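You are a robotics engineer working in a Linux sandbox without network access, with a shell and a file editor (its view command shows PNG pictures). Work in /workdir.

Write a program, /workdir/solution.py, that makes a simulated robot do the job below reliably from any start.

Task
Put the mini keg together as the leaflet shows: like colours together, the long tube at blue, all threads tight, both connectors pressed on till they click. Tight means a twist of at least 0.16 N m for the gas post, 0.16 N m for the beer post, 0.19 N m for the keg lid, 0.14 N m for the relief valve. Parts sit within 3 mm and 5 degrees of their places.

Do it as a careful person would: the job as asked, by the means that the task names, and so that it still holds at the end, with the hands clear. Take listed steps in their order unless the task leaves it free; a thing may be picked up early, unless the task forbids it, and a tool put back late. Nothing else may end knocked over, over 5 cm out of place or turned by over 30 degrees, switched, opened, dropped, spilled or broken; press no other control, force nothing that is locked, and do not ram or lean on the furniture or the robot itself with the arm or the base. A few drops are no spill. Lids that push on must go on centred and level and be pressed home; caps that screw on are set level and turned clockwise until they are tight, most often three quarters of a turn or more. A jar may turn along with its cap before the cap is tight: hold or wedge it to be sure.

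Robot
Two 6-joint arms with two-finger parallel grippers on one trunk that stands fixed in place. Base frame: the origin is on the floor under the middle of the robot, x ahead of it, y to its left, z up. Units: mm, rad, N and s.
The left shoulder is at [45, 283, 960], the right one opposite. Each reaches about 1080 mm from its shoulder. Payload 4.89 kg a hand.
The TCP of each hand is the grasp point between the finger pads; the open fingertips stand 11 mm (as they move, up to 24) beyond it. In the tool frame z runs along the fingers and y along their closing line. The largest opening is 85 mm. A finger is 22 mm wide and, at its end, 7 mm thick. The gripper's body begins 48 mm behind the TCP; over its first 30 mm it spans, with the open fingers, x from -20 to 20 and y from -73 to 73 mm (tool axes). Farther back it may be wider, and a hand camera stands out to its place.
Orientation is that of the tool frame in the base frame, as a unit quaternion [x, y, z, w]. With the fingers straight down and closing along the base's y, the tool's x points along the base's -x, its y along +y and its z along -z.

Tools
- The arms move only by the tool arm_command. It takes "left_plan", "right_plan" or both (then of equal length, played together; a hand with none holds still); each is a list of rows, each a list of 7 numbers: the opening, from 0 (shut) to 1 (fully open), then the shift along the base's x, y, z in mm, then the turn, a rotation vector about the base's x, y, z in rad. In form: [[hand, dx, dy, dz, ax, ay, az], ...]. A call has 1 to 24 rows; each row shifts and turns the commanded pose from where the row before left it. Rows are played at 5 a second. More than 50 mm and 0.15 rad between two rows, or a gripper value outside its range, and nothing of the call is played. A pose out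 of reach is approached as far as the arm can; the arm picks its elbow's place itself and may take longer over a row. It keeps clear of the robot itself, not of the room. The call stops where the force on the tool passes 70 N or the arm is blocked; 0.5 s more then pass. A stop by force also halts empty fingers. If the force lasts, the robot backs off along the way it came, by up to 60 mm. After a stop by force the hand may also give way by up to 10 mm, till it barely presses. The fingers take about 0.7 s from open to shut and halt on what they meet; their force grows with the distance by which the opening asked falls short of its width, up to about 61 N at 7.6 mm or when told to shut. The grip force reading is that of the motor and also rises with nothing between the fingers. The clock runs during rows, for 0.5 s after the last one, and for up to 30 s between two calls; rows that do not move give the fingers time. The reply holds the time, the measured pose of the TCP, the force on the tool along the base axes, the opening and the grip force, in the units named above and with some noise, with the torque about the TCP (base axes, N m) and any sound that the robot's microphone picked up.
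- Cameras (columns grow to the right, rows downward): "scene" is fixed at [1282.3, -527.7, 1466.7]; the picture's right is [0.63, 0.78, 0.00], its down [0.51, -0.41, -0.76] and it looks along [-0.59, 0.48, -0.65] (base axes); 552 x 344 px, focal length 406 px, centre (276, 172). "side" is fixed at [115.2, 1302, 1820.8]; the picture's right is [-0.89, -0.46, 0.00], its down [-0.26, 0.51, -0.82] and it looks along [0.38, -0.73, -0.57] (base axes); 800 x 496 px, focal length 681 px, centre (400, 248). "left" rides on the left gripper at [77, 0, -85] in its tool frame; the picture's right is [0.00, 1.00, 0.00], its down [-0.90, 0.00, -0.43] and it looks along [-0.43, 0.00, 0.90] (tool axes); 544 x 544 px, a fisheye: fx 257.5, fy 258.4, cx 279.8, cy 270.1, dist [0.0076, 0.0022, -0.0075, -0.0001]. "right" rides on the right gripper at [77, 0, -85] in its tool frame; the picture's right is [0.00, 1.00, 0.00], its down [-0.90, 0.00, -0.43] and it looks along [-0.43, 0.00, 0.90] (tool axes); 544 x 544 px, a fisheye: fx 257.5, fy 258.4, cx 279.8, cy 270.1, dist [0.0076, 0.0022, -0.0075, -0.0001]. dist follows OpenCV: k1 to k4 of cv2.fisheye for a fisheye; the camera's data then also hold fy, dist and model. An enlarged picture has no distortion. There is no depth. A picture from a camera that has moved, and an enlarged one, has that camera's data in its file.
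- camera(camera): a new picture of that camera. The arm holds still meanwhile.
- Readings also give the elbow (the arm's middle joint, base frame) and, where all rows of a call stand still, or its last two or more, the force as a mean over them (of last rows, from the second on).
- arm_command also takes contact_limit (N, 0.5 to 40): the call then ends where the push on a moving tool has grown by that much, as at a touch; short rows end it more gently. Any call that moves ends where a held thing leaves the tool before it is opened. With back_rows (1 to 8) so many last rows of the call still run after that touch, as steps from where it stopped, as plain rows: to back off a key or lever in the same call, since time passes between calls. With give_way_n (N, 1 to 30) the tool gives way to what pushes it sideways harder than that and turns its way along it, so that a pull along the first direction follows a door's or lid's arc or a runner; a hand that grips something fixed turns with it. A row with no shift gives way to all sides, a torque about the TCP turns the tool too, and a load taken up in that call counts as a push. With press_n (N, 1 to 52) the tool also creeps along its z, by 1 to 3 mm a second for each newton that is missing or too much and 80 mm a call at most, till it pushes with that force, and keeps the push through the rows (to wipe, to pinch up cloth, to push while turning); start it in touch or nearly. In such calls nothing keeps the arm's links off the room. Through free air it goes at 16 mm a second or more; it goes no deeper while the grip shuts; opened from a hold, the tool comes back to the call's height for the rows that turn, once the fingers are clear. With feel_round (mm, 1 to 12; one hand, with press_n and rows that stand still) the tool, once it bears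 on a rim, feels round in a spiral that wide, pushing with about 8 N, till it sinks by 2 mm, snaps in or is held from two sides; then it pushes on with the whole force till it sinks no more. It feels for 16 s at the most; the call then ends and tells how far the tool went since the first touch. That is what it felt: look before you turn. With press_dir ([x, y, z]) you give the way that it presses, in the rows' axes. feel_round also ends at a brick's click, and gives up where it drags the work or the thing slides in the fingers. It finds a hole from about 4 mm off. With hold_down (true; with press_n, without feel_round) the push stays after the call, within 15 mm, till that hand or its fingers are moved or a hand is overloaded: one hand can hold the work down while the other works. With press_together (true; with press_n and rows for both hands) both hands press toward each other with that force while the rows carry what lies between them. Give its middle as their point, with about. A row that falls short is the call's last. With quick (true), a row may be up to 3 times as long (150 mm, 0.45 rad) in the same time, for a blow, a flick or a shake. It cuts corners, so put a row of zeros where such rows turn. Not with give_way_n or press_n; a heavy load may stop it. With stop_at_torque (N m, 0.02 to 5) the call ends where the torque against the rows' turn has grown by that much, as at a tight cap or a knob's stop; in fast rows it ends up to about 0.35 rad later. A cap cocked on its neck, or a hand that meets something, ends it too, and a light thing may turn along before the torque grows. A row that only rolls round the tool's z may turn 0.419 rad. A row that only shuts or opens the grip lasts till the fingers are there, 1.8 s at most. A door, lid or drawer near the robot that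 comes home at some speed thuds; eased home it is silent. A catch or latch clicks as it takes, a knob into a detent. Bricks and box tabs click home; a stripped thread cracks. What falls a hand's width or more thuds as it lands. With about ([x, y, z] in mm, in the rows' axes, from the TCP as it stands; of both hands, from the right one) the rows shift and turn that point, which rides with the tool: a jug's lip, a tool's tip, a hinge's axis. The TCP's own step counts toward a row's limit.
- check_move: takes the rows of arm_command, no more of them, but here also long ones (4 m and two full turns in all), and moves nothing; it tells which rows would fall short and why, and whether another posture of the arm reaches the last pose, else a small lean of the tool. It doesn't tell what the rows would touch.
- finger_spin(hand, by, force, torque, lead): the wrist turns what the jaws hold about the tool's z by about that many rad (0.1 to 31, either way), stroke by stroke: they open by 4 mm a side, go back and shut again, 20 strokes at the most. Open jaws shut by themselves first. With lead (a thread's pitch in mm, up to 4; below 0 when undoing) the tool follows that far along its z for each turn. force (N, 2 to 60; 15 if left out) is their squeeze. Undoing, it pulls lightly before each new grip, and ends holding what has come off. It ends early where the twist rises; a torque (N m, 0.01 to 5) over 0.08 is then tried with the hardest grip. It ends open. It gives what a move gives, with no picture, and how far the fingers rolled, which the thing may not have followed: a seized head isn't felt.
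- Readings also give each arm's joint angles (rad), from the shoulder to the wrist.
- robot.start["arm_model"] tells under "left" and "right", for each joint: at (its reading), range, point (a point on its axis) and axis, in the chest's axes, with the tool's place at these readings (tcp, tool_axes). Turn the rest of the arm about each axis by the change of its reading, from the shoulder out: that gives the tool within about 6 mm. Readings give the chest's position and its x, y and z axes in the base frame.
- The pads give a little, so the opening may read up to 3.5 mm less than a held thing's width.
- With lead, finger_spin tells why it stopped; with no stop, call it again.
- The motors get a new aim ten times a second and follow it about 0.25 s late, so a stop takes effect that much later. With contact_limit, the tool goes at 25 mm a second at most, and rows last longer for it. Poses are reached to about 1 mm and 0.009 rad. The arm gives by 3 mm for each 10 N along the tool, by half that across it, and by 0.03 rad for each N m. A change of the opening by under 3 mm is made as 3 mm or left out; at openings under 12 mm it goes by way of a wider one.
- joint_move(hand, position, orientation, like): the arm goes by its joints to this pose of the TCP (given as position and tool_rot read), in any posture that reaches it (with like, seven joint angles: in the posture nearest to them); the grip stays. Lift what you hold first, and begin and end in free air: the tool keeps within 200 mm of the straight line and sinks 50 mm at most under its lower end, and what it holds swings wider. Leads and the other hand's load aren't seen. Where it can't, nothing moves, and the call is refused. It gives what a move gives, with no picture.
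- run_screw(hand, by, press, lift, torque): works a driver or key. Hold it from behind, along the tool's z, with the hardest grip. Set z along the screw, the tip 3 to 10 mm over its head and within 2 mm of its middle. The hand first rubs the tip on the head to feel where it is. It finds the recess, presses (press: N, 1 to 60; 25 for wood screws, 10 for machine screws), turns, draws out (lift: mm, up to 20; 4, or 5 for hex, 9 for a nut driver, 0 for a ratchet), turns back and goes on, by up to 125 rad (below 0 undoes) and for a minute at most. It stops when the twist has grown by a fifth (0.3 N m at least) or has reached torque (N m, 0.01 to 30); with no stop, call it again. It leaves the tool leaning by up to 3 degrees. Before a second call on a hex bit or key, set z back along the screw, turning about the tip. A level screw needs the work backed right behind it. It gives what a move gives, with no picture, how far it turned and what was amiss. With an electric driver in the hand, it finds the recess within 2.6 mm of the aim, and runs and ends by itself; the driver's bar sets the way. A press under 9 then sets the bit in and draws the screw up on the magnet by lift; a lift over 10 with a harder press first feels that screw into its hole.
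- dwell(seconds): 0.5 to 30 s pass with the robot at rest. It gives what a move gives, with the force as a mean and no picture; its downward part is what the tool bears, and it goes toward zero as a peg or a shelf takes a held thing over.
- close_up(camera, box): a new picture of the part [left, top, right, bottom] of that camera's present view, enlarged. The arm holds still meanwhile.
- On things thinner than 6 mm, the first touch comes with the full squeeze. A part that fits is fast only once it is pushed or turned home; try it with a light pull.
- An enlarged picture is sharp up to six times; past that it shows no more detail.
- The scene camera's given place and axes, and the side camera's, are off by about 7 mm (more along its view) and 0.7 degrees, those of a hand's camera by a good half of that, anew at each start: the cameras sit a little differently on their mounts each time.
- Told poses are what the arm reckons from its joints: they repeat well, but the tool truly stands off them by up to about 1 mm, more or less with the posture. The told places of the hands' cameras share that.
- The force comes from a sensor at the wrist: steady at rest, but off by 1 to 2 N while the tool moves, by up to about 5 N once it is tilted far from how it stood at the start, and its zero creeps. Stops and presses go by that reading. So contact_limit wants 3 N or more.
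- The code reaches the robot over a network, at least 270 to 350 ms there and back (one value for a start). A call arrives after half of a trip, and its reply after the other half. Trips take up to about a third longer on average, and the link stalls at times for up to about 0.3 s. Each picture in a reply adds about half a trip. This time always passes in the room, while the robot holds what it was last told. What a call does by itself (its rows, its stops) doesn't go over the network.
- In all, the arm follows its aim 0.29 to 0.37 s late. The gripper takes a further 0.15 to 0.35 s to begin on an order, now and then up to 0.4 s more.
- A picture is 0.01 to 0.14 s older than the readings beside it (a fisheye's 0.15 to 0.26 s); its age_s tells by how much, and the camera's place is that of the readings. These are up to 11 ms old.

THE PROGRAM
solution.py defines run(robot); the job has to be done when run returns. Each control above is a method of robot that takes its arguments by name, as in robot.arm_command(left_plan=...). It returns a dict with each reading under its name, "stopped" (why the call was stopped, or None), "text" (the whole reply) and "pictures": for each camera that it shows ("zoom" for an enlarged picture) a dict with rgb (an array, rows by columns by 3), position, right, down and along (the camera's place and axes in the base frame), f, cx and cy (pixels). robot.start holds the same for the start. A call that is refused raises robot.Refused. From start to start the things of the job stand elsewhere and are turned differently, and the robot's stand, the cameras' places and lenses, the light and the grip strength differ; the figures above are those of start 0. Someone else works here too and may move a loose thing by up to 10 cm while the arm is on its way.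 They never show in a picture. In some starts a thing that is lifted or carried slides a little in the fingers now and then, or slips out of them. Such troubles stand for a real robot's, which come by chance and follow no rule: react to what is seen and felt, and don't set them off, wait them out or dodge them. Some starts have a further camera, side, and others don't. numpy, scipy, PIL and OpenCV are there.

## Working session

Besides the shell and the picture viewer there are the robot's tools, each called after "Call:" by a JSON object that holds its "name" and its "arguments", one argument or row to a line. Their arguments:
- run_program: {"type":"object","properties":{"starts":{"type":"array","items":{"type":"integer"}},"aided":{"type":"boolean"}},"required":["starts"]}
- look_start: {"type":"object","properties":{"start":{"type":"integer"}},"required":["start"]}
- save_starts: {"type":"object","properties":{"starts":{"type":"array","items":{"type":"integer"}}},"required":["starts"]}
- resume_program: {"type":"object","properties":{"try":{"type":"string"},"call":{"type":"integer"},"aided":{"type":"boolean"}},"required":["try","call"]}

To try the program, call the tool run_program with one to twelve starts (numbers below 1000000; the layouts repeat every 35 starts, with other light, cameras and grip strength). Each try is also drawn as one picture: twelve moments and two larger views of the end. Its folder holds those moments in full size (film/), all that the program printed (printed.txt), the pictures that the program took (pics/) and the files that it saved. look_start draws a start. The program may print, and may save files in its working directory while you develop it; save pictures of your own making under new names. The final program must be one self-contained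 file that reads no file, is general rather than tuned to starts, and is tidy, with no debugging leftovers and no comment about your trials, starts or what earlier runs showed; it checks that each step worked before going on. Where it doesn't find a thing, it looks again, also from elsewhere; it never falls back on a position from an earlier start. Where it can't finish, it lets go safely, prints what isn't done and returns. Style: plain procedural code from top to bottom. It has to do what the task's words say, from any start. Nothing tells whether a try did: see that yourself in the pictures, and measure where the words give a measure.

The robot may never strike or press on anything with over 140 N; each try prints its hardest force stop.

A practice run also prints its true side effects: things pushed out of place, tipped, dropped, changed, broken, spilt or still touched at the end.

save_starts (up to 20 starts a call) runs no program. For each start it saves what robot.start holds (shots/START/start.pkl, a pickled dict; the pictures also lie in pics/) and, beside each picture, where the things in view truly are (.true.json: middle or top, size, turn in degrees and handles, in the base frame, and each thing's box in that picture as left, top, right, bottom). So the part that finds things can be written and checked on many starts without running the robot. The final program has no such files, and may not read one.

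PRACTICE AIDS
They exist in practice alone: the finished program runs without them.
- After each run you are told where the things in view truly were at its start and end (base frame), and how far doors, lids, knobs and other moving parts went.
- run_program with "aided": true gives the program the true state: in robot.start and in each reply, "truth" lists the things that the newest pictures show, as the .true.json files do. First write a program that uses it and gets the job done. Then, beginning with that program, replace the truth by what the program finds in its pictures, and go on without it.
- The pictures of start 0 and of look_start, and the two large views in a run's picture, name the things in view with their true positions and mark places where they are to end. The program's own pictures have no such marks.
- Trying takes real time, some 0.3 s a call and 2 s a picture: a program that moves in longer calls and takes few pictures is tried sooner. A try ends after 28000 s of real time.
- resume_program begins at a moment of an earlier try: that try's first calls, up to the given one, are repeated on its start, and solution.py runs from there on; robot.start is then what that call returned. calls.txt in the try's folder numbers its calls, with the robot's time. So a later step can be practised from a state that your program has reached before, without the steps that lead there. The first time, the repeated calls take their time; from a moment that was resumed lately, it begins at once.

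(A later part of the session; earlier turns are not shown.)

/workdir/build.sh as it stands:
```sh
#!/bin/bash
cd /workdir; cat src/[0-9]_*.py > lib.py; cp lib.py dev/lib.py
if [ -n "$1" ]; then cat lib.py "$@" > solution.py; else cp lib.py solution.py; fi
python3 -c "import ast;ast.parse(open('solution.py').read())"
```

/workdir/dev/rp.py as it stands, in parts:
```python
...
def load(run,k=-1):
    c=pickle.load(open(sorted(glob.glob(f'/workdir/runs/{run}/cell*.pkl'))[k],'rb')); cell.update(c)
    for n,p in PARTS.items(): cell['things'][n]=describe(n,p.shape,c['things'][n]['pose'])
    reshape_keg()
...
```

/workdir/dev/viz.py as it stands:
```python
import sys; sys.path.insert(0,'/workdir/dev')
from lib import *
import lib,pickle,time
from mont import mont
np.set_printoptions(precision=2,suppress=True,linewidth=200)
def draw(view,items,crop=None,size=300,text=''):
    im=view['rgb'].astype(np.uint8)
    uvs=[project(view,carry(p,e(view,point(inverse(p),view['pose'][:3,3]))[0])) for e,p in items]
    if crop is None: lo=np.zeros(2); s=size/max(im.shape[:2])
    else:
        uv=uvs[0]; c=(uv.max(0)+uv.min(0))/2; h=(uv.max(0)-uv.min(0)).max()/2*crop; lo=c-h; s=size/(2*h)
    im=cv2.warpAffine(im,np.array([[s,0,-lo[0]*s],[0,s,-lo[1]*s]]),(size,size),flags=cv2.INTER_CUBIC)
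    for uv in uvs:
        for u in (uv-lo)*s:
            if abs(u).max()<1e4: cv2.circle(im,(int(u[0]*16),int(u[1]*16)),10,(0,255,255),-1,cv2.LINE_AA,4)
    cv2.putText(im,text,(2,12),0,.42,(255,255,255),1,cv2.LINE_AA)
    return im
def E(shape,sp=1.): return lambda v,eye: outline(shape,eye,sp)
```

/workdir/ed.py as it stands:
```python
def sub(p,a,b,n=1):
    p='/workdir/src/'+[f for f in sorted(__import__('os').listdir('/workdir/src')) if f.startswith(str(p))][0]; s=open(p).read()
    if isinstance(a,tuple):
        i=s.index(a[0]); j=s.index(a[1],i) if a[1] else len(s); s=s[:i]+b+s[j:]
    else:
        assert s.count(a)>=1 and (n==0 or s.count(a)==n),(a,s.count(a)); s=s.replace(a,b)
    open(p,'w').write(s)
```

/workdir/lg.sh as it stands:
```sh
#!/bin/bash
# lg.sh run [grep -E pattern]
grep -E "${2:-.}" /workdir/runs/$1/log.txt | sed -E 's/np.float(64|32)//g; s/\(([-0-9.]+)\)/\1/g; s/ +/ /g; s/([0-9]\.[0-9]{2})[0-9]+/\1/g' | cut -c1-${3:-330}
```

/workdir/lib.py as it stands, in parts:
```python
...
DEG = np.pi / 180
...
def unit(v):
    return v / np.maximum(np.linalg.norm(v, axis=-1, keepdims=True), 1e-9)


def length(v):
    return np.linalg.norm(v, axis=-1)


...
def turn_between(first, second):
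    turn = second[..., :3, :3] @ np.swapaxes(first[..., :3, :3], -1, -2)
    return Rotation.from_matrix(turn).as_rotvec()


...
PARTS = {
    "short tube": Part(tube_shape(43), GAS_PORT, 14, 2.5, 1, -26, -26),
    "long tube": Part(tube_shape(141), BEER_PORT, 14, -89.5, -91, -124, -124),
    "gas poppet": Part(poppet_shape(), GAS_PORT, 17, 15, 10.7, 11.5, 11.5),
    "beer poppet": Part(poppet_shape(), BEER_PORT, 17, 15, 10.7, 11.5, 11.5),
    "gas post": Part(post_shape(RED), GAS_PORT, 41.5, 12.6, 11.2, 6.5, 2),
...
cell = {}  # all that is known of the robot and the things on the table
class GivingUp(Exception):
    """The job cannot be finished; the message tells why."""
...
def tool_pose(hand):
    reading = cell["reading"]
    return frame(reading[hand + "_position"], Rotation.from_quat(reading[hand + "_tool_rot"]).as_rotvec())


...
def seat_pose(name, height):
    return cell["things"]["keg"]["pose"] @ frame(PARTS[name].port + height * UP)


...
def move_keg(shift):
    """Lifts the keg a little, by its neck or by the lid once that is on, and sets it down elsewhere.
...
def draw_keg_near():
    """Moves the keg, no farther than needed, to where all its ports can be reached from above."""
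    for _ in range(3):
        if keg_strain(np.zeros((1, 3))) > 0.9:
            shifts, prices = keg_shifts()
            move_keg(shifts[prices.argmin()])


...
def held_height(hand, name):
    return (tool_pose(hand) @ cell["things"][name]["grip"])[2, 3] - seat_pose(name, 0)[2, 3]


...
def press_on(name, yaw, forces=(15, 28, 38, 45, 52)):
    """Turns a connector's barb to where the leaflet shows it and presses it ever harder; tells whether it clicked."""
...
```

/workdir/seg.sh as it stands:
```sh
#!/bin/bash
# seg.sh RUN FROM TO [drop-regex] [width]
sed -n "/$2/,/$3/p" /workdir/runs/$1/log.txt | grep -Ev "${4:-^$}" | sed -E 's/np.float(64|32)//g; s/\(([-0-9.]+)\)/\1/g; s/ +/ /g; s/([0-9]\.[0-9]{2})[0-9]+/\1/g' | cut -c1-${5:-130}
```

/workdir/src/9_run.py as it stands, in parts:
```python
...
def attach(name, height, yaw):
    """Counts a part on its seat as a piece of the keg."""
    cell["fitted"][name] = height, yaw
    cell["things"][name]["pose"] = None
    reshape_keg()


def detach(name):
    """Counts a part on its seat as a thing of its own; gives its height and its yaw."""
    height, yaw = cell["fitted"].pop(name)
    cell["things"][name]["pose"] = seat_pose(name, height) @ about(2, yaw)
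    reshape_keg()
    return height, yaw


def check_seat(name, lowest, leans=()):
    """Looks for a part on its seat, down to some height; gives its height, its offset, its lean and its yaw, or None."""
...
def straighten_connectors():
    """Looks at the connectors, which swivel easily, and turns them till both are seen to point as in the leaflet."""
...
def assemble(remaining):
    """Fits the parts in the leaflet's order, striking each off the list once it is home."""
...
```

```bash
cd /workdir; python3 - <<'E'
import re,collections
import numpy as np
D=collections.defaultdict(list)
for l in open('/tmp/low.txt'):
    m=re.match(r'(\S+) (.*) (True|False) (\S+) \[(.*)\] (\S+)',l)
    v=[float(x) for x in m[5].split()]
    D[m[2]].append((m[1],np.hypot(*v[:2]),v[2],float(m[6])))
for n,L in D.items():
    a=np.array([x[1:] for x in L])
    print(n,len(L),'runs',len({x[0] for x in L}),'off pct',np.percentile(a[:,0],[50,90,99,100]).round(1),'h',np.percentile(a[:,1],[0,10,50,90,100]).round(1))
    if 'tube' not in n:
        print('    ',[(x[0][:3]+'/'+x[0][9:],round(float(x[1]),1),x[2]) for x in L if x[1]>2.6][:16])
print([(x[0][9:],round(x[2],1)) for x in D['valve'] if x[2]>27])
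print([(x[0][9:],round(x[2],1)) for x in D['lid'] if x[2]>8.5])
print([(x[0][9:],round(x[2],1)) for x in D['beer post'] if x[2]>8.5])
print([(x[0][9:],round(x[2],1)) for x in D['gas post'] if x[2]>12])
print([(x[0][9:],round(x[2],1)) for x in D['gas connector']+D['beer connector'] if x[2]>39])
E
```

```text
short tube 93 runs 46 off pct [0.6 1.8 2.1 2.5] h [-1.   0.7 13.4 14.3 14.7]
long tube 286 runs 45 off pct [1.2 1.8 2.1 2.4] h [-98.5 -92.7  14.5  14.9  15.3]
gas poppet 47 runs 44 off pct [0.4 0.8 1.2 1.2] h [ 9.4 11.3 12.  13.3 13.8]
     []
beer poppet 69 runs 44 off pct [0.5 1.1 1.3 1.4] h [10.4 11.2 12.7 14.  17.3]
     []
gas post 135 runs 43 off pct [0.8 1.3 1.7 6.7] h [ 7.5 10.7 14.4 15.9 20. ]
     [('032/50', 6.7, 8.64)]
beer post 43 runs 42 off pct [0.5 0.8 1.1 1.2] h [ 6.2  6.8  7.3  8.4 14.7]
     []
lid 40 runs 40 off pct [0.6 1.6 4.2 5.4] h [6.6 6.9 7.5 8.6 9.5]
     [('036/109', 5.4, 7.25)]
valve 50 runs 40 off pct [ 0.5 19.3 44.4 45.3] h [23.9 25.4 26.  28.7 29.9]
     [('032/63', 7.4, 25.62), ('034/84', 4.1, 25.73), ('036/107', 3.6, 28.56), ('036/107', 3.5, 28.65), ('036/107', 7.9, 28.73), ('036/107', 12.5, 28.64), ('036/107', 19.0, 28.72), ('036/107', 22.3, 28.78), ('036/107', 30.0, 29.43), ('036/107', 39.1, 28.85), ('036/107', 45.3, 29.93), ('036/107', 43.4, 29.55)]
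gas connector 39 runs 39 off pct [0.4 0.9 1.7 1.8] h [35.7 36.2 37.1 38.3 39.8]
     []
beer connector 37 runs 37 off pct [0.4 0.8 3.3 3.9] h [36.1 36.5 37.3 38.  39.2]
     [('032/31', 3.9, 36.66)]
[('25', 27.2), ('70', 27.6), ('107', 28.6), ('107', 28.6), ('107', 28.7), ('107', 28.6), ('107', 28.7), ('107', 28.8), ('107', 29.4), ('107', 28.9), ('107', 29.9), ('107', 29.6)]
[('32', 8.6), ('63', 9.5), ('67', 9.5), ('73', 8.7), ('84', 8.5), ('100', 8.6), ('102', 8.9)]
[('28', 9.2), ('63', 14.7), ('70', 8.6)]
[('25', 15.2), ('25', 15.3), ('29', 14.4), ('29', 14.4), ('29', 14.6), ('29', 14.6), ('29', 14.4), ('29', 14.4), ('29', 14.5), ('29', 14.6), ('29', 14.5), ('31', 15.6), ('31', 15.5), ('31', 16.0), ('31', 15.8), ('31', 12.1), ('31', 14.2), ('31', 14.2), ('31', 14.0), ('31', 14.3), ('31', 13.8), ('31', 13.8), ('31', 14.3), ('31', 14.1), ('42', 14.4), ('42', 14.2), ('42', 14.2), ('42', 13.9), ('42', 14.4), ('42', 14.1), ('42', 13.9), ('42', 14.4), ('42', 14.2), ('46', 16.8), ('46', 16.5), ('46', 16.6), ('46', 16.6), ('50', 17.1), ('50', 19.8), ('50', 19.9), ('50', 17.1), ('50', 20.0), ('50', 17.2), ('50', 17.0), ('50', 16.9), ('50', 17.2), ('63', 15.5), ('63', 15.6), ('63', 15.4), ('63', 15.3), ('63', 15.4), ('63', 15.4), ('63', 15.3), ('63', 15.4), ('63', 15.3), ('64', 14.8), ('64', 14.7), ('64', 14.8), ('64', 14.8), ('64', 14.9), ('64', 14.8), ('64', 14.8), ('64', 14.9), ('64', 14.8), ('72', 14.1), ('72', 14.3), ('72', 14.3), ('72', 14.4), ('72', 14.4), ('72', 14.4), ('77', 15.6), ('77', 15.6), ('78', 15.1), ('78', 15.1), ('78', 15.0), ('78', 14.8), ('78', 15.0), ('78', 14.8), ('78', 14.9), ('78', 15.1), ('78', 14.8), ('79', 14.3), ('79', 14.3), ('79', 14.8), ('79', 14.6), ('79', 14.4), ('79', 14.7), ('79', 14.5), ('79', 15.6), ('79', 15.7), ('103', 15.0), ('103', 14.9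), ('103', 14.9)]
[('100', 39.8), ('34', 39.2), ('70', 39.1)]
```

```bash
cd /workdir; python3 - <<'E'
from ed import sub
sub(7,'''        height = held_height(hand, name)
        print("  lowered"''','''        height = held_height(hand, name)
        dragged_keg = cap and length((tool_pose(hand) @ thing["grip"] - seat_pose(name, 0))[:2, 3]) > 4.5
        print("  lowered"''')
sub(7,'''        if height < part.safe or (thing["kind"] == "tube" and height < entered):
            return height < part.safe
''','''        if height < part.safe or (dragged_keg and height < part.mouth):
            return True
        if dragged_keg or (thing["kind"] == "tube" and height < entered):
            return False
''')
E
./lg.sh 036_start105 "keg|twist|on seat|FAILED|DROP|DONE|ASKEW" 120 | head -90
```

```text
 inspect keg [0.34, 0.11, 0.04] 0.37 [778.74 29.48 879.86] 2.2
 move keg [-10. 10. 0.] 1.52 left
 keg 0.3 [-0.12 -0.41 -0.09]
 inspect keg [0.34, 0.12, 0.08] 0.38 [768.54 39.32 879.9 ] 2.3
 keg 0.36 [ 0.15 -0.09 -0.11]
 on seat short tube 0.39 [-0.17 -0.56 0.05] 0.33 [ -0.4 0.76 -25.88] 0.6 70.0
 keg 0.33 [ 0.13 0.3 -0. ]
 on seat long tube 0.37 [0.14 0.12 0.06] 0.38 [ -1.6 -1.04 -124.07] 0.7 -19.9
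DONE short tube
DONE long tube
 keg 0.38 [-0.69 -0.13 0.04]
 on seat gas poppet 0.32 [ 0.38 0.02 -0.03] 0.37 [ 0.04 0.94 11.75] 1.6 -159.5
 keg 0.32 [0.31 0.31 0.03]
 on seat beer poppet 0.34 [ 0.05 -0.01 -0.28] 0.39 [ 0.97 -0.29 11.66] 0.7 -60.3
DONE gas poppet
DONE beer poppet
 on seat gas poppet 0.34 [-0.38 0.05 0.42] 0.38 [-0.56 0.09 11.7 ] 1.2 -0.0
 keg 0.5 [-0.29 0.03 -0.01]
 on seat gas post 0.33 [ 0.41 -0.03 -0.28] 0.42 [0.11 0.03 6.35] 0.0 -160.4
 on seat beer poppet 0.34 [ 0.27 -0.12 0.22] 0.41 [ 0.96 -0.08 11.77] 0.3 0.0
 keg 0.37 [-0.27 -0.12 0. ]
 on seat beer post 0.34 [ 0.12 0.07 -0.05] 0.45 [-0.01 0.02 6.55] 0.1 40.0
 keg 0.36 [ 0.42 -0.28 0.01]
 twist gas post 0.29 8
 on seat gas post 0.39 [ 0.3 -0.11 -0.24] 0.4 [0.12 0.07 2.08] 0.1 -160.6
DONE gas post
 keg 0.37 [-0.75 0.38 -0.18]
 twist beer post 0.41 7
 on seat beer post 0.36 [-0.1 6.06 0.42] 0.41 [-0.08 0.05 2.24] 0.1 39.8
DONE beer post
 keg 0.36 [-0.01 -0.19 -0.19]
 on seat lid 0.43 [-0.65 0.49 0.23] 0.29 [-0.2 0.23 6.98] 0.9 -40.8
 keg 0.35 [0.27 0.17 0.03]
 twist lid 0.34 14
 on seat lid 0.44 [-0.01 0.19 0.27] 0.26 [-0.3 0.06 1.02] 0.7 -40.8
DONE lid
 SET FAILED
 SET FAILED
 DROPPED
 keg 0.39 [ 0.41 -0.42 0.03]
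 on seat valve 0.36 [-0.2 0.73 0.32] 0.52 [-0.06 -0.07 25.8 ] 0.6 -109.9
 keg 0.4 [ 0.17 0.05 -0.09]
 twist valve 0.31 15
 on seat valve 0.36 [0.27 0.24 0.34] 0.54 [-0.29 -0.11 21.25] 0.2 -110.0
DONE valve
 keg 0.38 [-0.39 -0.82 0.01]
 on seat gas connector 0.42 [0.31 0.35 0.31] 0.25 [ 0.79 0.09 36.19] 2.5 58.6
 keg 0.23 [ 0.27 -0.73 0.07]
 on seat gas connector 0.41 [-0.27 0.09 0.27] 0.23 [ 0.4 -0.44 23.96] 2.6 -0.2
DONE gas connector
 keg 0.39 [0.28 0.11 0.04]
 on seat beer connector 0.42 [-0.07 1.02 0.62] 0.33 [ 0.22 0. 36.35] 0.8 160.0
 keg 0.28 [-0.12 0.19 -0. ]
 on seat beer connector 0.41 [-0.02 -0.13 0.63] 0.27 [ 0.13 0.38 23.51] 0.5 0.3
DONE beer connector
 on seat gas connector 0.41 [ 0.11 -0.11 0.4 ] 0.23 [-0.04 -0.53 24.06] 1.9 0.4
 on seat beer connector 0.37 [-0.19 -0.1 0.18] 0.27 [-0.02 -0.03 23.19] 0.2 -0.9
The keg is put together.
```

```bash
cd /workdir; python3 - <<'E'
import pickle,glob,sys
sys.path.insert(0,'dev')
from lib import *
for r in sorted(glob.glob('runs/036_start*')):
    out=[]
    for f in sorted(glob.glob(r+'/cell*.pkl')):
        c=pickle.load(open(f,'rb')); P=c['things']['keg']['pose']
        if not out: P0=P
        out.append('%.0f/%.0f'%(length(P[:3,3]-P0[:3,3]),turn_between(P0,P)[2]/DEG))
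    print(r[-3:],' '.join(out))
E
./seg.sh 036_start102 "^gas connector" XXXX "in hand|still|gripped|setting|plan|inspect" 130
```

```text
100 0/0 27/0 27/-0 28/0 26/-0 27/-0 26/-1 26/-0 26/-1 26/-1 24/-1 26/-1 26/-1 25/-1 24/-1 26/-1
101 0/0 1/0 1/-0 1/0 1/-0 1/-0 1/-0 2/-0 1/-0 2/-1 2/-1 2/-1 2/-1 1/-1 2/-1 2/-1
102 0/0 58/0 58/1 58/0 58/0 58/0 58/-0 57/-0 57/-0 57/-0 57/-0 57/-1 58/-0 57/-0 58/-0 58/-0
103 0/0 1/-0 1/0 0/0 0/0 1/0 1/-0 0/-0 1/-0 1/-0 1/-1 1/-1 1/-1 1/-1 1/-1 1/-1
104 0/0 1/0 1/-0 0/0 0/0 0/0 1/-0 0/-0 1/0 0/0 0/0 0/-0 0/-0 1/-0 1/-0 1/-0
105 0/0 14/-0 14/-0 14/-0 14/-0 14/-0 14/-0 19/-7 20/-7 20/-7 20/-7 20/-7 20/-7 19/-7 20/-7 20/-7
106 0/0 1/0 1/-0 0/0 1/0 0/0 1/-0 1/0 1/0 1/0 1/-0 1/-0 1/-0 1/-0 1/0 1/-0
107 0/0 1/0 1/0 1/0 1/-0 0/-0 1/-0 1/-1 1/-1 1/-1 31/-13 31/-13 32/-13 32/-13 31/-13 32/-13
108 0/0 0/0 1/-0 0/-0 0/-0 1/0 1/-1 2/-1 2/-1 1/-1 0/-1 1/-1 1/-1 1/-1 1/-2 1/-2
109 0/0 1/-0 1/0 1/-0 1/0 1/-0 1/0 1/-0 6/0 6/0 7/0 7/-0 6/-0 6/-0 6/-0 7/-0
110 0/0 1/0 1/-0 1/-0 1/-1 1/-0 1/-0 1/-0 1/0 0/-0 1/-1 1/-0 1/-0 1/-0 0/-1 1/-0
111 0/0 23/-0 24/-0 23/0 23/-0 23/-0 23/0 22/0 22/0 21/0 22/0 22/0 22/0 22/0 22/0 22/0
gas connector 567 1552.8
 keg 0.3 [-0.02 -2.06 -0. ]
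 lowered gas connector True 33.5 [ 0.15 0.39 36.87] 0.4
 on seat gas connector 0.36 [0.02 0.84 0.74] 0.25 [ 0.65 0.62 36.93] 1.4 28.9
 keg 0.27 [0.22 1.1 0.11]
 pressed 15 False
 pressed 28 False
 pressed 38 True
 on seat gas connector 0.32 [-0.28 -0.48 0.81] 0.22 [-0.21 0.09 23.56] 0.4 3.2
DONE gas connector
beer connector 618 1676.2
 keg 0.27 [-0.39 0.02 0.04]
 lowered beer connector True 33.5 [-0.32 0.23 36.11] 0.6
 on seat beer connector 0.39 [ 0.08 -0.17 0.49] 0.31 [ 0.28 0.25 35.97] 0.8 -149.9
 keg 0.28 [ 0.54 -0.75 -0.05]
 pressed 15 False
 pressed 28 True
 on seat beer connector 0.34 [-0.1 -0.31 -0.84] 0.27 [-0.02 -0.07 23.48] 0.3 -0.6
DONE beer connector
 move keg [40.21 21.61 0. ] 0.64 right
 keg 0.27 [-0.18 2.15 0.15]
 on seat gas connector 0.41 [0.31 0.47 0.08] 0.21 [-0.08 0.4 23.24] 1.0 2.6
 on seat beer connector 0.36 [-0.11 -0.06 -0.71] 0.24 [-0.14 0.36 23.84] 0.2 -1.3
 on seat gas connector 0.36 [-0.27 -0.21 0.01] 0.21 [ 0.3 0.43 23.24] 1.4 3.0
 on seat beer connector 0.35 [-0.33 -0.06 -0.22] 0.29 [ 0.29 0.18 23.67] 1.1 -2.3
 on seat gas connector 0.36 [0.42 0.19 0.08] 0.2 [-0.1 0.36 23.29] 1.0 3.6
 on seat beer connector 0.36 [-0.34 0.05 -0.62] 0.29 [ 0.35 0.13 23.68] 1.2 -2.4
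 on seat gas connector 0.34 [ 0.04 -0.05 -0.04] 0.2 [ 0.07 0.22 23.11] 1.0 3.2
 on seat beer connector 0.36 [ 0.02 -0.3 -0.48] 0.29 [ 0.37 0.14 23.66] 1.4 -2.4
The keg is put together.
```

```bash
cd /workdir; grep -n "dragged_keg" src/7_seat.py; ./seg.sh 036_start102 "DONE beer connector" XXXX "in hand|still|gripped|setting|plan" 130; tail -62 runs/036_start102/calls.log | grep -v close | cut -c1-230 | head -40
```

```text
59:        dragged_keg = cap and length((tool_pose(hand) @ thing["grip"] - seat_pose(name, 0))[:2, 3]) > 4.5
63:        if height < part.safe or (dragged_keg and height < part.mouth):
65:        if dragged_keg or (thing["kind"] == "tube" and height < entered):
DONE beer connector
 move keg [40.21 21.61 0. ] 0.64 right
 keg 0.27 [-0.18 2.15 0.15]
 inspect keg [0.26, 0.09, 0.08] 0.3 [826.05 -9.21 880.96] 3.2
 on seat gas connector 0.41 [0.31 0.47 0.08] 0.21 [-0.08 0.4 23.24] 1.0 2.6
 on seat beer connector 0.36 [-0.11 -0.06 -0.71] 0.24 [-0.14 0.36 23.84] 0.2 -1.3
 on seat gas connector 0.36 [-0.27 -0.21 0.01] 0.21 [ 0.3 0.43 23.24] 1.4 3.0
 on seat beer connector 0.35 [-0.33 -0.06 -0.22] 0.29 [ 0.29 0.18 23.67] 1.1 -2.3
 on seat gas connector 0.36 [0.42 0.19 0.08] 0.2 [-0.1 0.36 23.29] 1.0 3.6
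 on seat beer connector 0.36 [-0.34 0.05 -0.62] 0.29 [ 0.35 0.13 23.68] 1.2 -2.4
 on seat gas connector 0.34 [ 0.04 -0.05 -0.04] 0.2 [ 0.07 0.22 23.11] 1.0 3.2
 on seat beer connector 0.36 [ 0.02 -0.3 -0.48] 0.29 [ 0.37 0.14 23.66] 1.4 -2.4
The keg is put together.
658 1769.3 arm_c {contact_limit: 10} l x2 o39.0 [-0.3 -1. 1. ] [0. 0. 0.] -> p[815.2 23.1 988.4] f[0.2 -0.5 -0.8] t[0.05 0.0 0.02] w38.0 j-2.03
659 1771.9 arm_c {contact_limit: 6} l x8 o39.0 [ 0. 0. -31.3] [0. 0. 0.] -> p[814.9 23.3 957.7] f[0.4 -0.1 0.0] t[-0.01 0.04 0.03] w38.0 j-2.03
660 1773.8 arm_c l x3 o13.0 [0. 0. 0.] [0. 0. 0.] -> p[814.9 23.3 957.8] f[0.17 -0.14 0.04] t[0.01 0.02 0.03] w26.0 j-2.03
661 1778.8 arm_c l x20 o13.0 [0. 0. 0.] [0. 0. 2.62] -> p[815.8 22.9 957.5] f[0.5 0.0 2.0] t[0.02 -0.03 0.04] w26.0 j0.59
662 1782.2 arm_c {press_n: 15} l x12 o13.0 [0. 0. 0.] [0. 0. 0.] -> p[815.7 23.3 951.1] f[1.58 0.78 11.4] t[0.11 -0.01 0.03] w26.0 j0.59
663 1785.6 arm_c {press_n: 28} l x12 o13.0 [0. 0. 0.] [0. 0. 0.] -> p[815.7 23.4 945.4] f[0.98 1.62 24.91] t[0.13 0.12 0.03] w26.0 j0.59 heard: snap
664 1788.4 arm_c l x3 o36.0 [0. 0. 0.] [0. 0. 0.] -> p[815.8 23.4 945.5] f[0.32 -0.24 -0.16] t[-0.01 0.0 0.04] w35.6 j0.59
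665 1790.6 arm_c l x6 o36.0 [ 0. 0. 55.] [0. 0. 0.] -> p[815.0 22.9 984.7] f[-0.1 -0.5 -1.4] t[0.05 -0.05 0.03] w35.6 j0.59
666 1792.8 arm_c l x6 o36.0 [-21.4 38.8 45.3] [-0.33 -0.38 0.03] -> p[793.2 61.9 1030.1] f[-0.09 -0.66 -1.79] t[-0.08 -0.15 0.06] w35.6 j0.56
668 1798.2 arm_c l x19 o36.0 [ 19.7 22.9 -10.1] [-0.43 1.28 1.79] -> p[813.7 83.7 1019.9] f[-0.48 -0.68 -1.38] t[-0.05 -0.09 0.07] w35.6 j2.49
670 1803.3 arm_c r x3 o67.8 [0. 0. 0.] [0. 0. 0.] -> p[440.2 -438.8 1109.2] f[-0.45 0.54 0.4] t[-0.07 -0.07 0.0] w67.6 j-0.41
671 1807.9 arm_c l x18 o36.0 [-373.8 356.2 90. ] [ 0.48 -0.68 -2.26] -> p[438.9 440.3 1109.8] f[0.3 -1.3 -0.7] t[0.17 0.02 0.01] w35.6 j-0.41
672 1812.1 arm_c r x16 o67.8 [ 325.3 401.3 -147. ] [ 0. -0. 1.83] -> p[765.1 -36.5 962.7] f[0.19 0.85 0.65] t[-0.05 -0.06 0.01] w67.6 j-1.50
675 1817.3 arm_c {contact_limit: 6} r x11 o67.8 [ 0. 0. -51.] [0. 0. 0.] -> p[765.0 -37.1 911.8] f[-0.1 0.3 0.8] t[-0.05 -0.04 0.02] w67.6 j-1.50
676 1818.7 arm_c {contact_limit: 10} r x2 o67.8 [ 0.3 1.9 -4.3] [0. 0. 0.] -> p[765.5 -35.4 907.5] f[-0.2 0.4 0.8] t[-0.06 -0.04 0.02] w67.6 j-1.50
677 1820.9 arm_c r x3 o48.8 [0. 0. 0.] [0. 0. 0.] -> p[765.1 -35.5 907.9] f[-1.44 -0.1 1.36] t[-0.06 0.03 0.02] w58.0 j-1.50
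678 1823.1 arm_c r x6 o48.8 [0. 0. 9.] [0. 0. 0.] -> p[765.5 -35.7 910.9] f[0.1 0.42 -14.65] t[-0.13 0.38 0.01] w58.0 j-1.50
679 1826.1 arm_c {contact_limit: 10} r x10 o48.8 [40.2 21.6 0. ] [0. 0. 0.] -> p[804.8 -14.1 913.2] f[-4.0 -2.1 -7.3] t[-0.13 0.26 -0.02] w58.0 j-1.49
680 1827.9 arm_c {contact_limit: 12} r x4 o48.8 [ 0. 0. -6.8] [0. 0. 0.] -> p[804.3 -14.2 912.8] f[-9.6 -4.9 2.8] t[-0.11 0.27 -0.03] w58.0 j-1.49
681 1830.7 arm_c r x3 o68.0 [0. 0. 0.] [0. 0. 0.] -> p[804.8 -13.5 915.7] f[-2.54 -0.65 0.15] t[-0.05 0.02 -0.01] w68.0 j-1.49
682 1832.9 arm_c r x6 o68.0 [ 0. 0. 55.] [0. 0. 0.] -> p[805.1 -13.4 965.1] f[-0.4 0.4 0.6] t[-0.06 -0.06 -0.01] w68.0 j-1.49
683 1836.2 arm_c r x11 o68.0 [13.5 17. 24.2] [-0. -0. 0.61] -> p[819.0 4.1 989.1] f[0.18 0.56 0.48] t[-0.08 0.02 0.03] w68.0 j-2.09
685 1839.2 arm_c r x7 o68.0 [-22.9 -42.2 -9.3] [ 0.48 -0.18 -0.4 ] -> p[796.0 -38.1 979.2] f[-0.24 1.24 1.71] t[-0.22 0.05 -0.01] w68.0 j-1.76
687 1845.6 arm_c r x4 o68.0 [ 41. -38.3 54.6] [-0. -0. 0.] -> p[836.8 -76.7 1034.0] f[0.03 0.72 1.53] t[-0.17 -0.03 -0.04] w68.0 j-1.83
689 1849.4 arm_c r x11 o68.0 [-24.2 103.8 -41.7] [-1.02 -0.34 -0.23] -> p[812.5 27.1 992.6] f[-1.36 1.56 1.47] t[-0.05 -0.08 0.04] w68.0 j-1.42
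691 1855.0 arm_c r x10 o39.0 [-6.6 0. 41.4] [ 1.03 0.16 -0.02] -> p[806.4 27.1 1034.7] f[-0.82 1.35 1.16] t[-0.14 -0.05 -0.04] w38.8 j-1.31
693 1859.6 arm_c r x15 o39.0 [-38.1 63.1 -41.9] [-1.4 -0.23 0.88] -> p[768.8 91.1 992.6] f[-1.75 1.98 1.24] t[-0.09 -0.11 0.0] w38.8 j-2.44
695 1865.6 arm_c r x13 o39.0 [ 81.3 -177.4 41.2] [ 1.14 0.64 -0.41] -> p[850.1 -86.2 1033.9] f[0.11 0.8 1.4] t[-0.16 0.06 0.04] w38.8 j-2.24
697 1869.4 arm_c r x11 o39.0 [-45.7 98.3 -34.3] [-1. -0.52 -0.04] -> p[803.8 11.3 999.5] f[-1.27 1.25 1.14] t[-0.11 -0.14 0.02] w38.8 j-2.00
699 1875.2 arm_c r x11 o39.0 [23.2 -8.6 34.5] [1. 0.51 0.07] -> p[827.2 2.7 1033.6] f[0.18 1.12 1.39] t[-0.15 0.04 0.03] w38.8 j-2.11
701 1879.5 arm_c r x13 o39.0 [-59.3 87.3 -40.8] [-1.15 -0.64 0.38] -> p[767.7 90.1 993.2] f[-1.48 1.89 1.54] t[-0.1 -0.1 0.0] w38.8 j-2.44
703 1885.5 arm_c r x13 o39.0 [ 81.7 -176.7 40.6] [ 1.14 0.64 -0.41] -> p[849.7 -87.5 1033.9] f[0.11 1.17 1.56] t[-0.18 0.03 0.02] w38.8 j-2.24
705 1889.4 arm_c r x11 o39.0 [-46. 99.3 -34.3] [-1. -0.52 -0.04] -> p[803.5 11.8 999.2] f[-1.34 1.54 1.28] t[-0.09 -0.12 0.02] w38.8 j-2.00
707 1895.2 arm_c r x11 o39.0 [23.6 -9. 34.8] [1. 0.51 0.07] -> p[826.9 2.5 1034.2] f[0.37 1.18 1.36] t[-0.18 0.09 0.04] w38.8 j-2.12
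709 1899.4 arm_c r x13 o39.0 [-58.9 87.6 -41.4] [-1.15 -0.64 0.38] -> p[767.2 91.4 992.3] f[-1.44 1.79 1.34] t[-0.12 -0.1 -0.03] w38.8 j-2.43
711 1905.5 arm_c r x13 o39.0 [ 82.3 -177.7 41.5] [ 1.14 0.64 -0.41] -> p[850.4 -87.7 1034.8] f[0.38 1.09 1.32] t[-0.18 0.08 0.05] w38.8 j-2.24
713 1909.2 arm_c r x11 o39.0 [-46.6 99.8 -35.2] [-1. -0.52 -0.04] -> p[803.1 12.7 999.6] f[-1.41 1.48 1.17] t[-0.11 -0.17 0.03] w38.8 j-2.00
715 1915.0 arm_c r x11 o39.0 [23.7 -9.9 34.4] [1. 0.51 0.07] -> p[826.6 2.4 1033.4] f[0.15 1.22 1.27] t[-0.18 0.03 0.02] w38.8 j-2.11
717 1919.3 arm_c r x13 o39.0 [-58.9 87.7 -40.6] [-1.15 -0.64 0.38] -> p[766.9 90.5 993.0] f[-1.62 1.85 1.31] t[-0.16 -0.13 -0.04] w38.8 j-2.44
719 1927.6 arm_c r x24 o39.0 [-326.9 -530.5 116.9] [ 1.22 -0.21 -2.72] -> p[440.7 -440.4 1110.4] f[0.0 0.6 0.5] t[-0.08 0.0 0.01] w38.8 j-0.42
```

```bash
cd /workdir; python3 - <<'E'
from ed import sub
sub(9,('def straighten_connectors():','def assemble('),'''def straighten_connectors(allowed):
    """Looks at the connectors, which swivel easily, and turns them till both are seen to point as in the leaflet."""
    straight = 0
    for name in ("gas connector", "beer connector") * 4:
        detach(name)
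        seen = check_seat(name, PARTS[name].home)
        straight += 1
        if seen and abs(seen[3]) > allowed:
            attach(name, PARTS[name].home, seen[3])
            draw_keg_near()
            press_on(name, detach(name)[1], forces=())
            straight = 0
        attach(name, PARTS[name].home, 0)
        if straight == 2:
            return


def put_keg_back(place):
    """Takes a keg that has been moved back to where it stood, and sees that the connectors have not swivelled."""
    for attempt in range(4):
        way_back = (place - cell["things"]["keg"]["pose"][:3, 3]) * (1, 1, 0)
        if length(way_back) < 40:
            return
        move_keg(way_back - 12 * unit(way_back))
        if attempt < 2:
            straighten_connectors(3.8 * DEG)
    raise GivingUp("the keg could not be put back")


''')
sub(9,('''    for _ in range(3):
        way_back = (keg_place''','''

def clear_hands'''),'''    straighten_connectors(2.5 * DEG)
    put_keg_back(keg_place)
''')
E
sed -n '/^def straighten/,$p' src/9_run.py; ./seg.sh 036_start110 "^short tube" "^long tube" "inspect|still" 130 | head -70
```

```text
def straighten_connectors(allowed):
    """Looks at the connectors, which swivel easily, and turns them till both are seen to point as in the leaflet."""
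    straight = 0
    for name in ("gas connector", "beer connector") * 4:
        detach(name)
        seen = check_seat(name, PARTS[name].home)
        straight += 1
        if seen and abs(seen[3]) > allowed:
            attach(name, PARTS[name].home, seen[3])
            draw_keg_near()
            press_on(name, detach(name)[1], forces=())
            straight = 0
        attach(name, PARTS[name].home, 0)
        if straight == 2:
            return


def put_keg_back(place):
    """Takes a keg that has been moved back to where it stood, and sees that the connectors have not swivelled."""
    for attempt in range(4):
        way_back = (place - cell["things"]["keg"]["pose"][:3, 3]) * (1, 1, 0)
        if length(way_back) < 40:
            return
        move_keg(way_back - 12 * unit(way_back))
        if attempt < 2:
            straighten_connectors(3.8 * DEG)
    raise GivingUp("the keg could not be put back")


def assemble(remaining):
    """Fits the parts in the leaflet's order, striking each off the list once it is home."""
    for hand in HANDS:
        calibrate(hand)
    if not find_everything():
        raise GivingUp("the keg and the boards cannot be found")
    save_cell(cell["robot"])  # DEBUG
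    keg_place = cell["things"]["keg"]["pose"][:3, 3].copy()
    for step in STEPS:
        for name in step:
            bring(name)
        for name in step:
            fasten(name)
            remaining.remove(name)
            print("DONE", name)  # DEBUG
        save_cell(cell["robot"])  # DEBUG
    straighten_connectors(2.5 * DEG)
    put_keg_back(keg_place)


def clear_hands():
    """Puts down what is still held and takes both hands away."""
    if cell["held"]:
        try:
            put_down(cell["holder"], cell["held"])
        except GivingUp:
            nudge(cell["holder"], -400 * UP, speed=5, contact_limit=4)
            let_go(cell["holder"])
    cell["held"] = None
    for hand in HANDS:
        park(hand)


def run(robot):
    set_up(robot)
    remaining = list(PARTS)
    try:
        assemble(remaining)
        print("The keg is put together.")
    except (GivingUp, robot.Refused) as trouble:
        print(f"Stopped: {trouble}. Not done: {', '.join(remaining) or 'putting the keg back'}.")
    clear_hands()
short tube 80 194.6
 plan left 30 7.7 2.0 True
 gripped short tube 7.6 [0.6, 0.3, 0.4] [-0.1 -0.39 0.13]
 tip [3. 0.] 0.2 0.18
 in hand short tube 0.21 0.21 [0.01 0.05 0.04] [ 0.35 -0. 0.2 ] -0.0
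 setting 5.4 29.95
 tip [-3.5 0. ] 0.18 0.12
 in hand short tube 0.26 0.26 [-2.95 -0.03 -1.82] [ 0. -4.66 0. ] 0.0
 setting 6.0 34.62
 tip [0. 0.] 0.0 -0.04
 in hand short tube 0.24 0.24 [-0.04 0. -0.01] [0. 0. 0.] 0.0
 keg 0.37 [-0.52 -0.03 0.08]
 lowered short tube True 1.0 [ 0.08 0.3 14.23] 0.4
 lowered short tube True 1.0 [ 1.18 -0.1 14.23] 0.4
 lowered short tube True 1.0 [-0.82 1.3 14.33] 0.4
 lowered short tube True 1.0 [ 0.28 -1.7 14.33] 0.4
 lowered short tube True 1.0 [ 1.09 1.7 13.78] 0.4
 lowered short tube True 1.0 [-1.22 -0.2 14.33] 0.4
 lowered short tube True 1.0 [ 0.58 -1.1 14.53] 0.4
 lowered short tube True 1.0 [-0.12 1.8 14.23] 0.4
 lowered short tube True 1.0 [-0.72 -1.4 14.33] 0.4
 lowered short tube True 1.0 [ 0.28 0.6 14.33] 0.4
 SET FAILED
 setting 6.0 34.62
 tip [0. 0.] 0.0 -0.04
 in hand short tube 0.23 0.23 [ 0.19 -0.02 0.15] [-0.14 -0. -0.09] -0.0
 keg 0.37 [-0.01 -0.26 0.06]
 lowered short tube True 1.0 [ 0.46 0.09 14.23] 0.4
 lowered short tube True 1.0 [ 1.46 -0.41 14.23] 0.4
 lowered short tube True 1.0 [-1.14 1.09 14.13] 0.4
 lowered short tube True 1.0 [ 0.36 -0.81 14.33] 0.4
 lowered short tube True 1.0 [ 1.36 0.99 14.13] 0.4
 lowered short tube True 1.0 [-1.44 0.39 14.33] 0.4
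 lowered short tube True 1.0 [ 0.66 -0.71 14.03] 0.4
 lowered short tube True 1.0 [ 0.86 1.69 13.73] 0.4
 lowered short tube True 1.0 [-0.74 -0.91 14.13] 0.4
 lowered short tube True 1.0 [-0.44 -0.01 14.13] 0.4
 SET FAILED
short tube 190 369.6
 plan left 80 7.7 0.7 True
 gripped short tube 7.6 [0.4, 0.1, -0.1] [-0.43 -0.28 0.23]
 tip [0. 0.] 0.39 0.08
 in hand short tube 0.44 0.44 [0.61 0.65 0.49] [-0.07 -0.02 -0.41] -0.1
 setting 3.8 80.09
 tip [0. 0.] 0.38 0.11
 in hand short tube 0.46 0.46 [0.3 0.17 0.39] [-0.02 0.32 -0.12] 0.3
 keg 0.33 [ 0.38 -0.33 0.1 ]
 lowered short tube False 1.0 [-0.41 -0.03 0.83] 0.1
 on seat short tube 0.36 [ 0.15 -0.04 -0.22] 0.33 [ 0.01 -0.67 -26.05] 0.9 -9.8
long tube 220 426.0
```

```bash
cd /workdir; cat src/5_plan.py; ./seg.sh 036_start100 "^beer post" "DONE gas post" "inspect|still" 130 | head -30
```

```text
# ---------------------------------------------------------------- planning grips

# Where the jaws may bear on a part: from and to which distance under its top, and its width there.
GRIP_ZONES = {"tube": [(7.5, 40, 7.7)], "poppet": [(6.5, 24, 9.4)], "post": [(24, 42, 27.4), (2.5, 18.5, 17)],
              "lid": [(13, 29, 57.8)], "valve": [(2, 13, 25.2), (14.5, 25.5, 16)],
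              "connector": [(28.5, 41.5, 31), (2, 27, 25)]}
GRIP_TILTS = np.array([0, 15, 30, 45, 55, 62, 70, 80, 90, 105, 120, 135, 150, -15, -30, -45, -60, -75, -90, -105, -120, -135]) * DEG
PAD_HALF, PAD_LENGTH = 10.9, 37.0


def grips(name, slack):
    """Ways to hold a part: its pose in the tool frame, the jaws' gap shut and open, the tool's tilt and a price."""
    thing = cell["things"][name]
    top = thing["shape"][0]["z"].max()
    body = skin(thing["shape"][:1], 1.5)[0]
    found = []
    for (upper, lower, width), tilt, reach in itertools.product(GRIP_ZONES[thing["kind"]], GRIP_TILTS, (2.9, 3.8, 5.5, 8, 10.9)):
        tip = fingertip(width)
        turn = about(1, np.pi - tilt)
        deeper = turn[:3, 0] * (-1 if tilt >= 0 else 1)
        heights = np.arange(top - lower - 12, top - upper + 12)
        poses = frame(tip * UP + deeper * (PAD_HALF * abs(np.cos(tilt)) - reach) - np.outer(heights, turn[:3, 2])) @ turn
        x, _, z = np.moveaxis(carry(poses, np.outer(np.arange(top - lower, top - upper, 0.5), UP)), -1, 0)
        firmness = np.clip(np.min([PAD_HALF - abs(x), tip - z, z - tip + PAD_LENGTH], axis=0), 0, 4).sum(axis=1) / 2
        x, _, z = np.moveaxis(carry(poses, body[abs(body[:, 1]) > width / 2 + 0.6]), -1, 0)
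        firmness[np.any((abs(x) < PAD_HALF + 1.8) & (z < tip + 1.8), axis=1)] = 0
        good = np.flatnonzero(firmness >= max(6, min(0.7 * firmness.max(), 32)))
        for index in np.unique(good[[0, len(good) // 2, -1]]) if len(good) else ():
            found.append({"pose": poses[index], "width": width, "opening": max(width, 9) + slack, "tilt": tilt,
                          "price": 25 / min(firmness[index], 45)})
    return found


def hand_gaps(hand, poses, grip, tree):
    """The gaps that a hand leaves, open or shut, to things and to the ground; none where it can't reach."""
    gaps = np.full((2, len(poses)), -1.0)
    balls = np.concatenate([hand_balls(grip["width"]), hand_balls(grip["opening"])[:-6]])
    centres = carry(poses, balls[:, :3])
    gaps[1] = np.min(centres[..., 2] - balls[:, 3] - support(centres, balls[:, 3] + 1), axis=1)
    usable = (gaps[1] > 0) & (strain(hand, poses) < 1)
    if usable.any():
        gaps[0, usable] = ball_clearance(hand, poses[usable], balls, tree, False)
    return gaps


def cheapest(hand, poses, grip, tree, rise):
    """Of tool poses, the one that is safest to open or shut the jaws at and rise from: its price and itself."""
    gap, _ = hand_gaps(hand, poses, grip, tree)
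    effort = np.maximum(strain(hand, poses), strain(hand, shifted(poses, rise * UP)))
    prices = 4 / np.clip(gap, 0.1, 12) + effort ** 2 + 0.05 * abs(posture(hand, poses)[0][:, 1:]).sum(axis=1)
    prices[(gap < 0.7) | (effort >= 1)] = np.inf
    return prices.min(), poses[prices.argmin()]


def levelled(pose):
    """A pose turned about its own axis till its y is level."""
    return pose @ about(2, np.arctan2(pose[2, 1], pose[2, 0]))


def picks(hand, name, pose, choices):
    """The grips with which a hand can take a part that lies at a pose: price, tool pose and grip, best first."""
    barbs = [carry(pose, skin([body], 2)[0]) for body in cell["things"][name]["shape"][1:]]
    tree = cKDTree(np.concatenate([obstacles(hand, [name]).data] + barbs), balanced_tree=False)
    rolls = levelled(pose) @ about(2, circle(24))
    found = []
    for grip in choices:
        price, tool = cheapest(hand, rolls @ inverse(grip["pose"]), grip, tree, 50)
        if price < np.inf:
            price += 2.5 * cell["things"][name]["failed"].count((hand, grip["tilt"]))
            found.append((price + grip["price"] + 0.3 * abs(tool[2, 1]) + 0.3 * (np.pi - lean(tool)), tool, grip))
    return sorted(found, key=lambda option: option[0])


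def seat_pose(name, height):
    return cell["things"]["keg"]["pose"] @ frame(PARTS[name].port + height * UP)


def tip_hidden(thing, tilt):
    """Whether, held at a tilt, a slim part hides its own lower end from the hand's camera."""
    return thing["kind"] in ("tube", "poppet") and abs(tilt - 33 * DEG) < 17 * DEG


def setting(hand, name, grip, tree):
    """The best way to set a part on its seat with a grip: the price, and the tool's pose when it may let go."""
    part = PARTS[name]
    poses = seat_pose(name, part.deep) @ about(2, circle(36)) @ inverse(grip["pose"])
    price, tool = cheapest(hand, poses, grip, tree, part.mouth - part.deep + 25)
    price += tip_hidden(cell["things"][name], grip["tilt"]) * (4 if name.endswith("tube") else 0.7)
    return price + 0.5 * abs(grip["tilt"]) + 2 * (grip["tilt"] < -5 * DEG), tool


def direct_plan(name, pose):
    """The best pick after which a part can go straight to its seat: price, hand, tool pose and grip."""
    choices = [grip for grip in cell["things"][name]["grips"] if -20 * DEG < grip["tilt"] < 85 * DEG]
    near, best = nearest_hand(pose[:3, 3]), (np.inf, None, None, None)
    for hand, surcharge in ((near, 0), (OTHER[near], 2.5)):
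        tree = obstacles(hand, [name])
        for price, tool, grip in picks(hand, name, pose, choices):
            if price + surcharge < best[0]:
                price += surcharge + setting(hand, name, grip, tree)[0]
                best = min(best, (price, hand, tool, grip), key=lambda option: option[0])
    return best


def free_spots(hand, name):
    """Roomy places on the boards within easy reach of a hand, best first."""
    spots = np.concatenate([carry(board, grid(np.arange(-90, 61, 15), np.arange(-40, 41, 20), [0])) for board in cell["boards"]])
    others = np.concatenate(known_clouds([name])[1:])
    room = cKDTree(others[:, :2]).query(spots[:, :2])[0]
    keg_room = length((spots - cell["things"]["keg"]["pose"][:3, 3])[:, :2])
    prices = 0.4 * np.maximum(abs(length(spots - shoulder(hand)) - 640) - 120, 0) - np.minimum(room, 90) - 0.2 * np.minimum(keg_room, 280)
    for earlier in cell["things"][name]["put at"]:
        prices += 30 * (length(spots - earlier) < 40)
    for _ in range(4):
        best = np.argmin(np.where(room > 30, prices, np.inf))
        yield spots[best]
        prices[length(spots - spots[best]) < 40] = np.inf


def lay_downs(hand, name, grip, spot, ease=0.0):
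    """Ways to put a held part down on a spot, upright or else lying: price and tool pose, best first.

    With ease, the tool leans by so much less than it should, and the part topples the rest of the way.
    """
    thing = cell["things"][name]
    tree = obstacles(hand, [name])
    stands = name == "lid" or (thing["kind"] not in ("tube", "poppet") and abs(grip["tilt"]) < 72 * DEG)
    tool_lean = grip["tilt"] if stands else grip["tilt"] - np.copysign(np.pi / 2, grip["tilt"])
    tools = about(2, circle(24)) @ DOWNWARD @ about(1, tool_lean - np.clip(tool_lean, -ease, ease))
    clouds = carry(tools @ grip["pose"], thing["cloud"])
    tools = frame(spot - np.column_stack([clouds[..., :2].mean(axis=1), clouds[..., 2].min(axis=1) - 0.5])) @ tools
    if ease:
        tools = shifted(tools, np.outer(np.clip(1.5 - hand_gaps(hand, tools, grip, tree)[1], 0, 15), UP))
    outward = unit((spot - shoulder(hand)) * (1, 1, 0))
    found = [(cheapest(hand, tool[None], grip, tree, 50)[0] + (not stands) * 2
              + dot((tool @ grip["pose"])[:3, 2], outward), tool) for tool in tools]
    return sorted((option for option in found if option[0] < np.inf), key=lambda option: option[0])


def staging(hand, name, grip):
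    """Where to put a part down so that it can be taken afresh for its seat: the price of that, and the tool pose."""
    best = np.inf, None
    for spot in free_spots(hand, name):
        for _, tool in lay_downs(hand, name, grip, spot)[:6:2]:
            price = direct_plan(name, shifted(tool @ grip["pose"], -0.5 * UP))[0]
            best = min(best, (price, tool), key=lambda option: option[0])
            if price < 7:
                return best
    return best


def plan_pick(name, slack):
    """How to take a part: hand, tool pose, grip, and whether it can then go straight to its seat; or None."""
    thing = cell["things"][name]
    thing["grips"] = grips(name, slack)
    near = nearest_hand(thing["pose"][:3, 3])
    direct_price, *direct = direct_plan(name, thing["pose"])
    for hand in (near, OTHER[near]) if direct_price > 9 else ():
        tried = set()
        for price, tool, grip in picks(hand, name, thing["pose"], thing["grips"]):
            if grip["tilt"] not in tried and price + 5 < direct_price and (len(tried) < 4 or direct_price == np.inf):
                tried.add(grip["tilt"])
                if staging(hand, name, dict(grip, pose=inverse(tool) @ thing["pose"]))[0] + 2 < direct_price:
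                    return hand, tool, grip, False
    if direct_price < np.inf:
        return (*direct, True)
    return plan_turnover(near) if name == "lid" else None


def plan_turnover(hand):
    """How to take an upturned lid so that it can be tipped farthest toward upright, in the form that plan_pick gives."""
    lid = cell["things"]["lid"]
    options = sorted(picks(hand, "lid", lid["pose"], lid["grips"]), key=lambda option: option[0] + 8 * abs(option[2]["tilt"] - 0.3))
    return (hand, *options[0][1:], False) if options else None
beer post 1269 2405.3
 plan right 80 27.4 0.6 True
 gripped beer post 25.6 [5.4, 3.5, -0.5] [ 0.27 0.21 -0.26]
 in hand beer post 0.45 0.46 [-0.83 0.23 -1.04] [ 0.04 -1.58 0.23] -1.6
 setting inf 81.42
 SET FAILED
 on seat beer poppet 0.25 [ 0.43 -0.72 0.34] 0.34 [ 0.35 -0.27 11.68] 1.3 0.0
beer post 1292 2470.5
 plan right 55 27.4 0.7 True
 gripped beer post 25.2 [2.5, 1.5, -1.0] [ 0.4 0.07 -0.65]
 in hand beer post 0.32 0.33 [0.7 0.04 0.54] [-0.02 0.14 -0.02] 0.3
 setting 1.4 54.93
 in hand beer post 0.26 0.26 [0.64 0.4 0.57] [-0.03 1.91 -0.04] 2.0
 keg 0.32 [1.51 1.09 0.06]
 lowered beer post True 3.5 [ 0.12 -0.48 8.01] 0.3
 on seat beer post 0.35 [-1.31 -1.63 -0.47] 0.42 [0. 0.08 6.43] 0.0 79.1
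 keg 0.37 [ 0.44 -0.08 0.14]
 twist gas post 0.29 19
 on seat gas post 0.34 [-0.12 -0.08 0.43] 0.39 [ 0.3 -0.08 1.8 ] 0.1 -100.2
DONE gas post
```

```bash
cd /workdir; python3 - <<'E'
from ed import sub
sub(9,'''    for attempt in range(4):
        way_back = (place - cell["things"]["keg"]["pose"][:3, 3]) * (1, 1, 0)
        if length(way_back) < 40:
            return
        move_keg(way_back - 12 * unit(way_back))
        if attempt < 2:
            straighten_connectors(3.8 * DEG)
    raise GivingUp("the keg could not be put back")
''','''    for attempt in itertools.count():
        way_back = (place - cell["things"]["keg"]["pose"][:3, 3]) * (1, 1, 0)
        if length(way_back) < 40:
            return
        if attempt == 5:
            raise GivingUp("the keg could not be moved")
        move_keg(way_back - 12 * unit(way_back))
        if attempt < 2:
            straighten_connectors(3.8 * DEG)
''')
E
./build.sh exp/common.py; export OMP_NUM_THREADS=1 OPENBLAS_NUM_THREADS=1; (cd dev; timeout 400 python3 u3.py "short tube" 2>&1 | tail -30 | cut -c1-150) & (timeout 500 python3 dev/fake.py 024_start23/cell0085.pkl 2>&1 | tail -12 | cut -c1-150); wait
```

```text
032/34 || (0.1 0.0 .37 .15)
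032/31 || (0.1 0.4 .25 .16)
032/37 || (0.1 -0.0 .38 .12)
032/42 || (-3.7 0.0 ) (-3.8 -0.0 ) || (-0.2 0.0 .38 .17)
032/46 || (0.0 -0.0 .33 .11)
032/52 || || (-0.1 -0.1 .34 .14)
032/50 || || || (-0.1 0.0 .38 .08)
032/58 || (-0.1 0.0 .36 .13)
032/56 || || || (0.1 0.0 .38 .1)
032/63 || (-0.2 0.0 .28 .11)
032/64 || (0.1 -0.0 .35 .13)
032/67 || (-0.0 0.0 .37 .18)
036/100 || (-0.2 -0.1 .33 .16)
036/101 || (-0.2 -0.2 .3 .12)
036/102 || (-0.0 0.4 .32 .14)
036/103 || (-0.2 -0.2 .3 .2)
036/105 || (-0.0 -0.1 .23 .15)
036/104 || (0.0 0.1 .36 .18)
036/107 || (-0.0 0.0 .39 .09)
036/106 || (-0.0 -0.0 .4 .12)
036/108 || (-0.2 0.2 .28 .15)
036/109 || (-0.0 -0.2 .36 .14)
036/111 || (0.2 0.1 .36 .17)
036/110 || (-3.5 -0.0 ) (-3.5 -0.0 ) (-3.5 -0.0 ) || (0.1 -0.0 .37 .1)
  in hand beer connector 0.35 0.35 [-0.  0. -0.] [ 0. -0. -0.] -0.0
  keg 0.35 [0. 0. 0.]
  lowered beer connector False 33.5 [ 0.05  0.19 33.5 ] 0.0
  on seat beer connector 0.35 [0. 0. 0.] 0.35 [-0.  -0.  36.5] 0.2 -0.0
  keg 0.35 [0. 0. 0.]
  pressed 15 True
  on seat beer connector 0.35 [0. 0. 0.] 0.35 [-0.  0. 24.] 0.2 -0.0
DONE beer connector
  on seat gas connector 0.35 [0. 0. 0.] 0.35 [-0. -0. 24.] 0.2 -0.0
  on seat beer connector 0.35 [0. 0. 0.] 0.35 [-0.  0. 24.] 0.2 -0.0
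The keg is put together.
sim time 663.2000000000016
```

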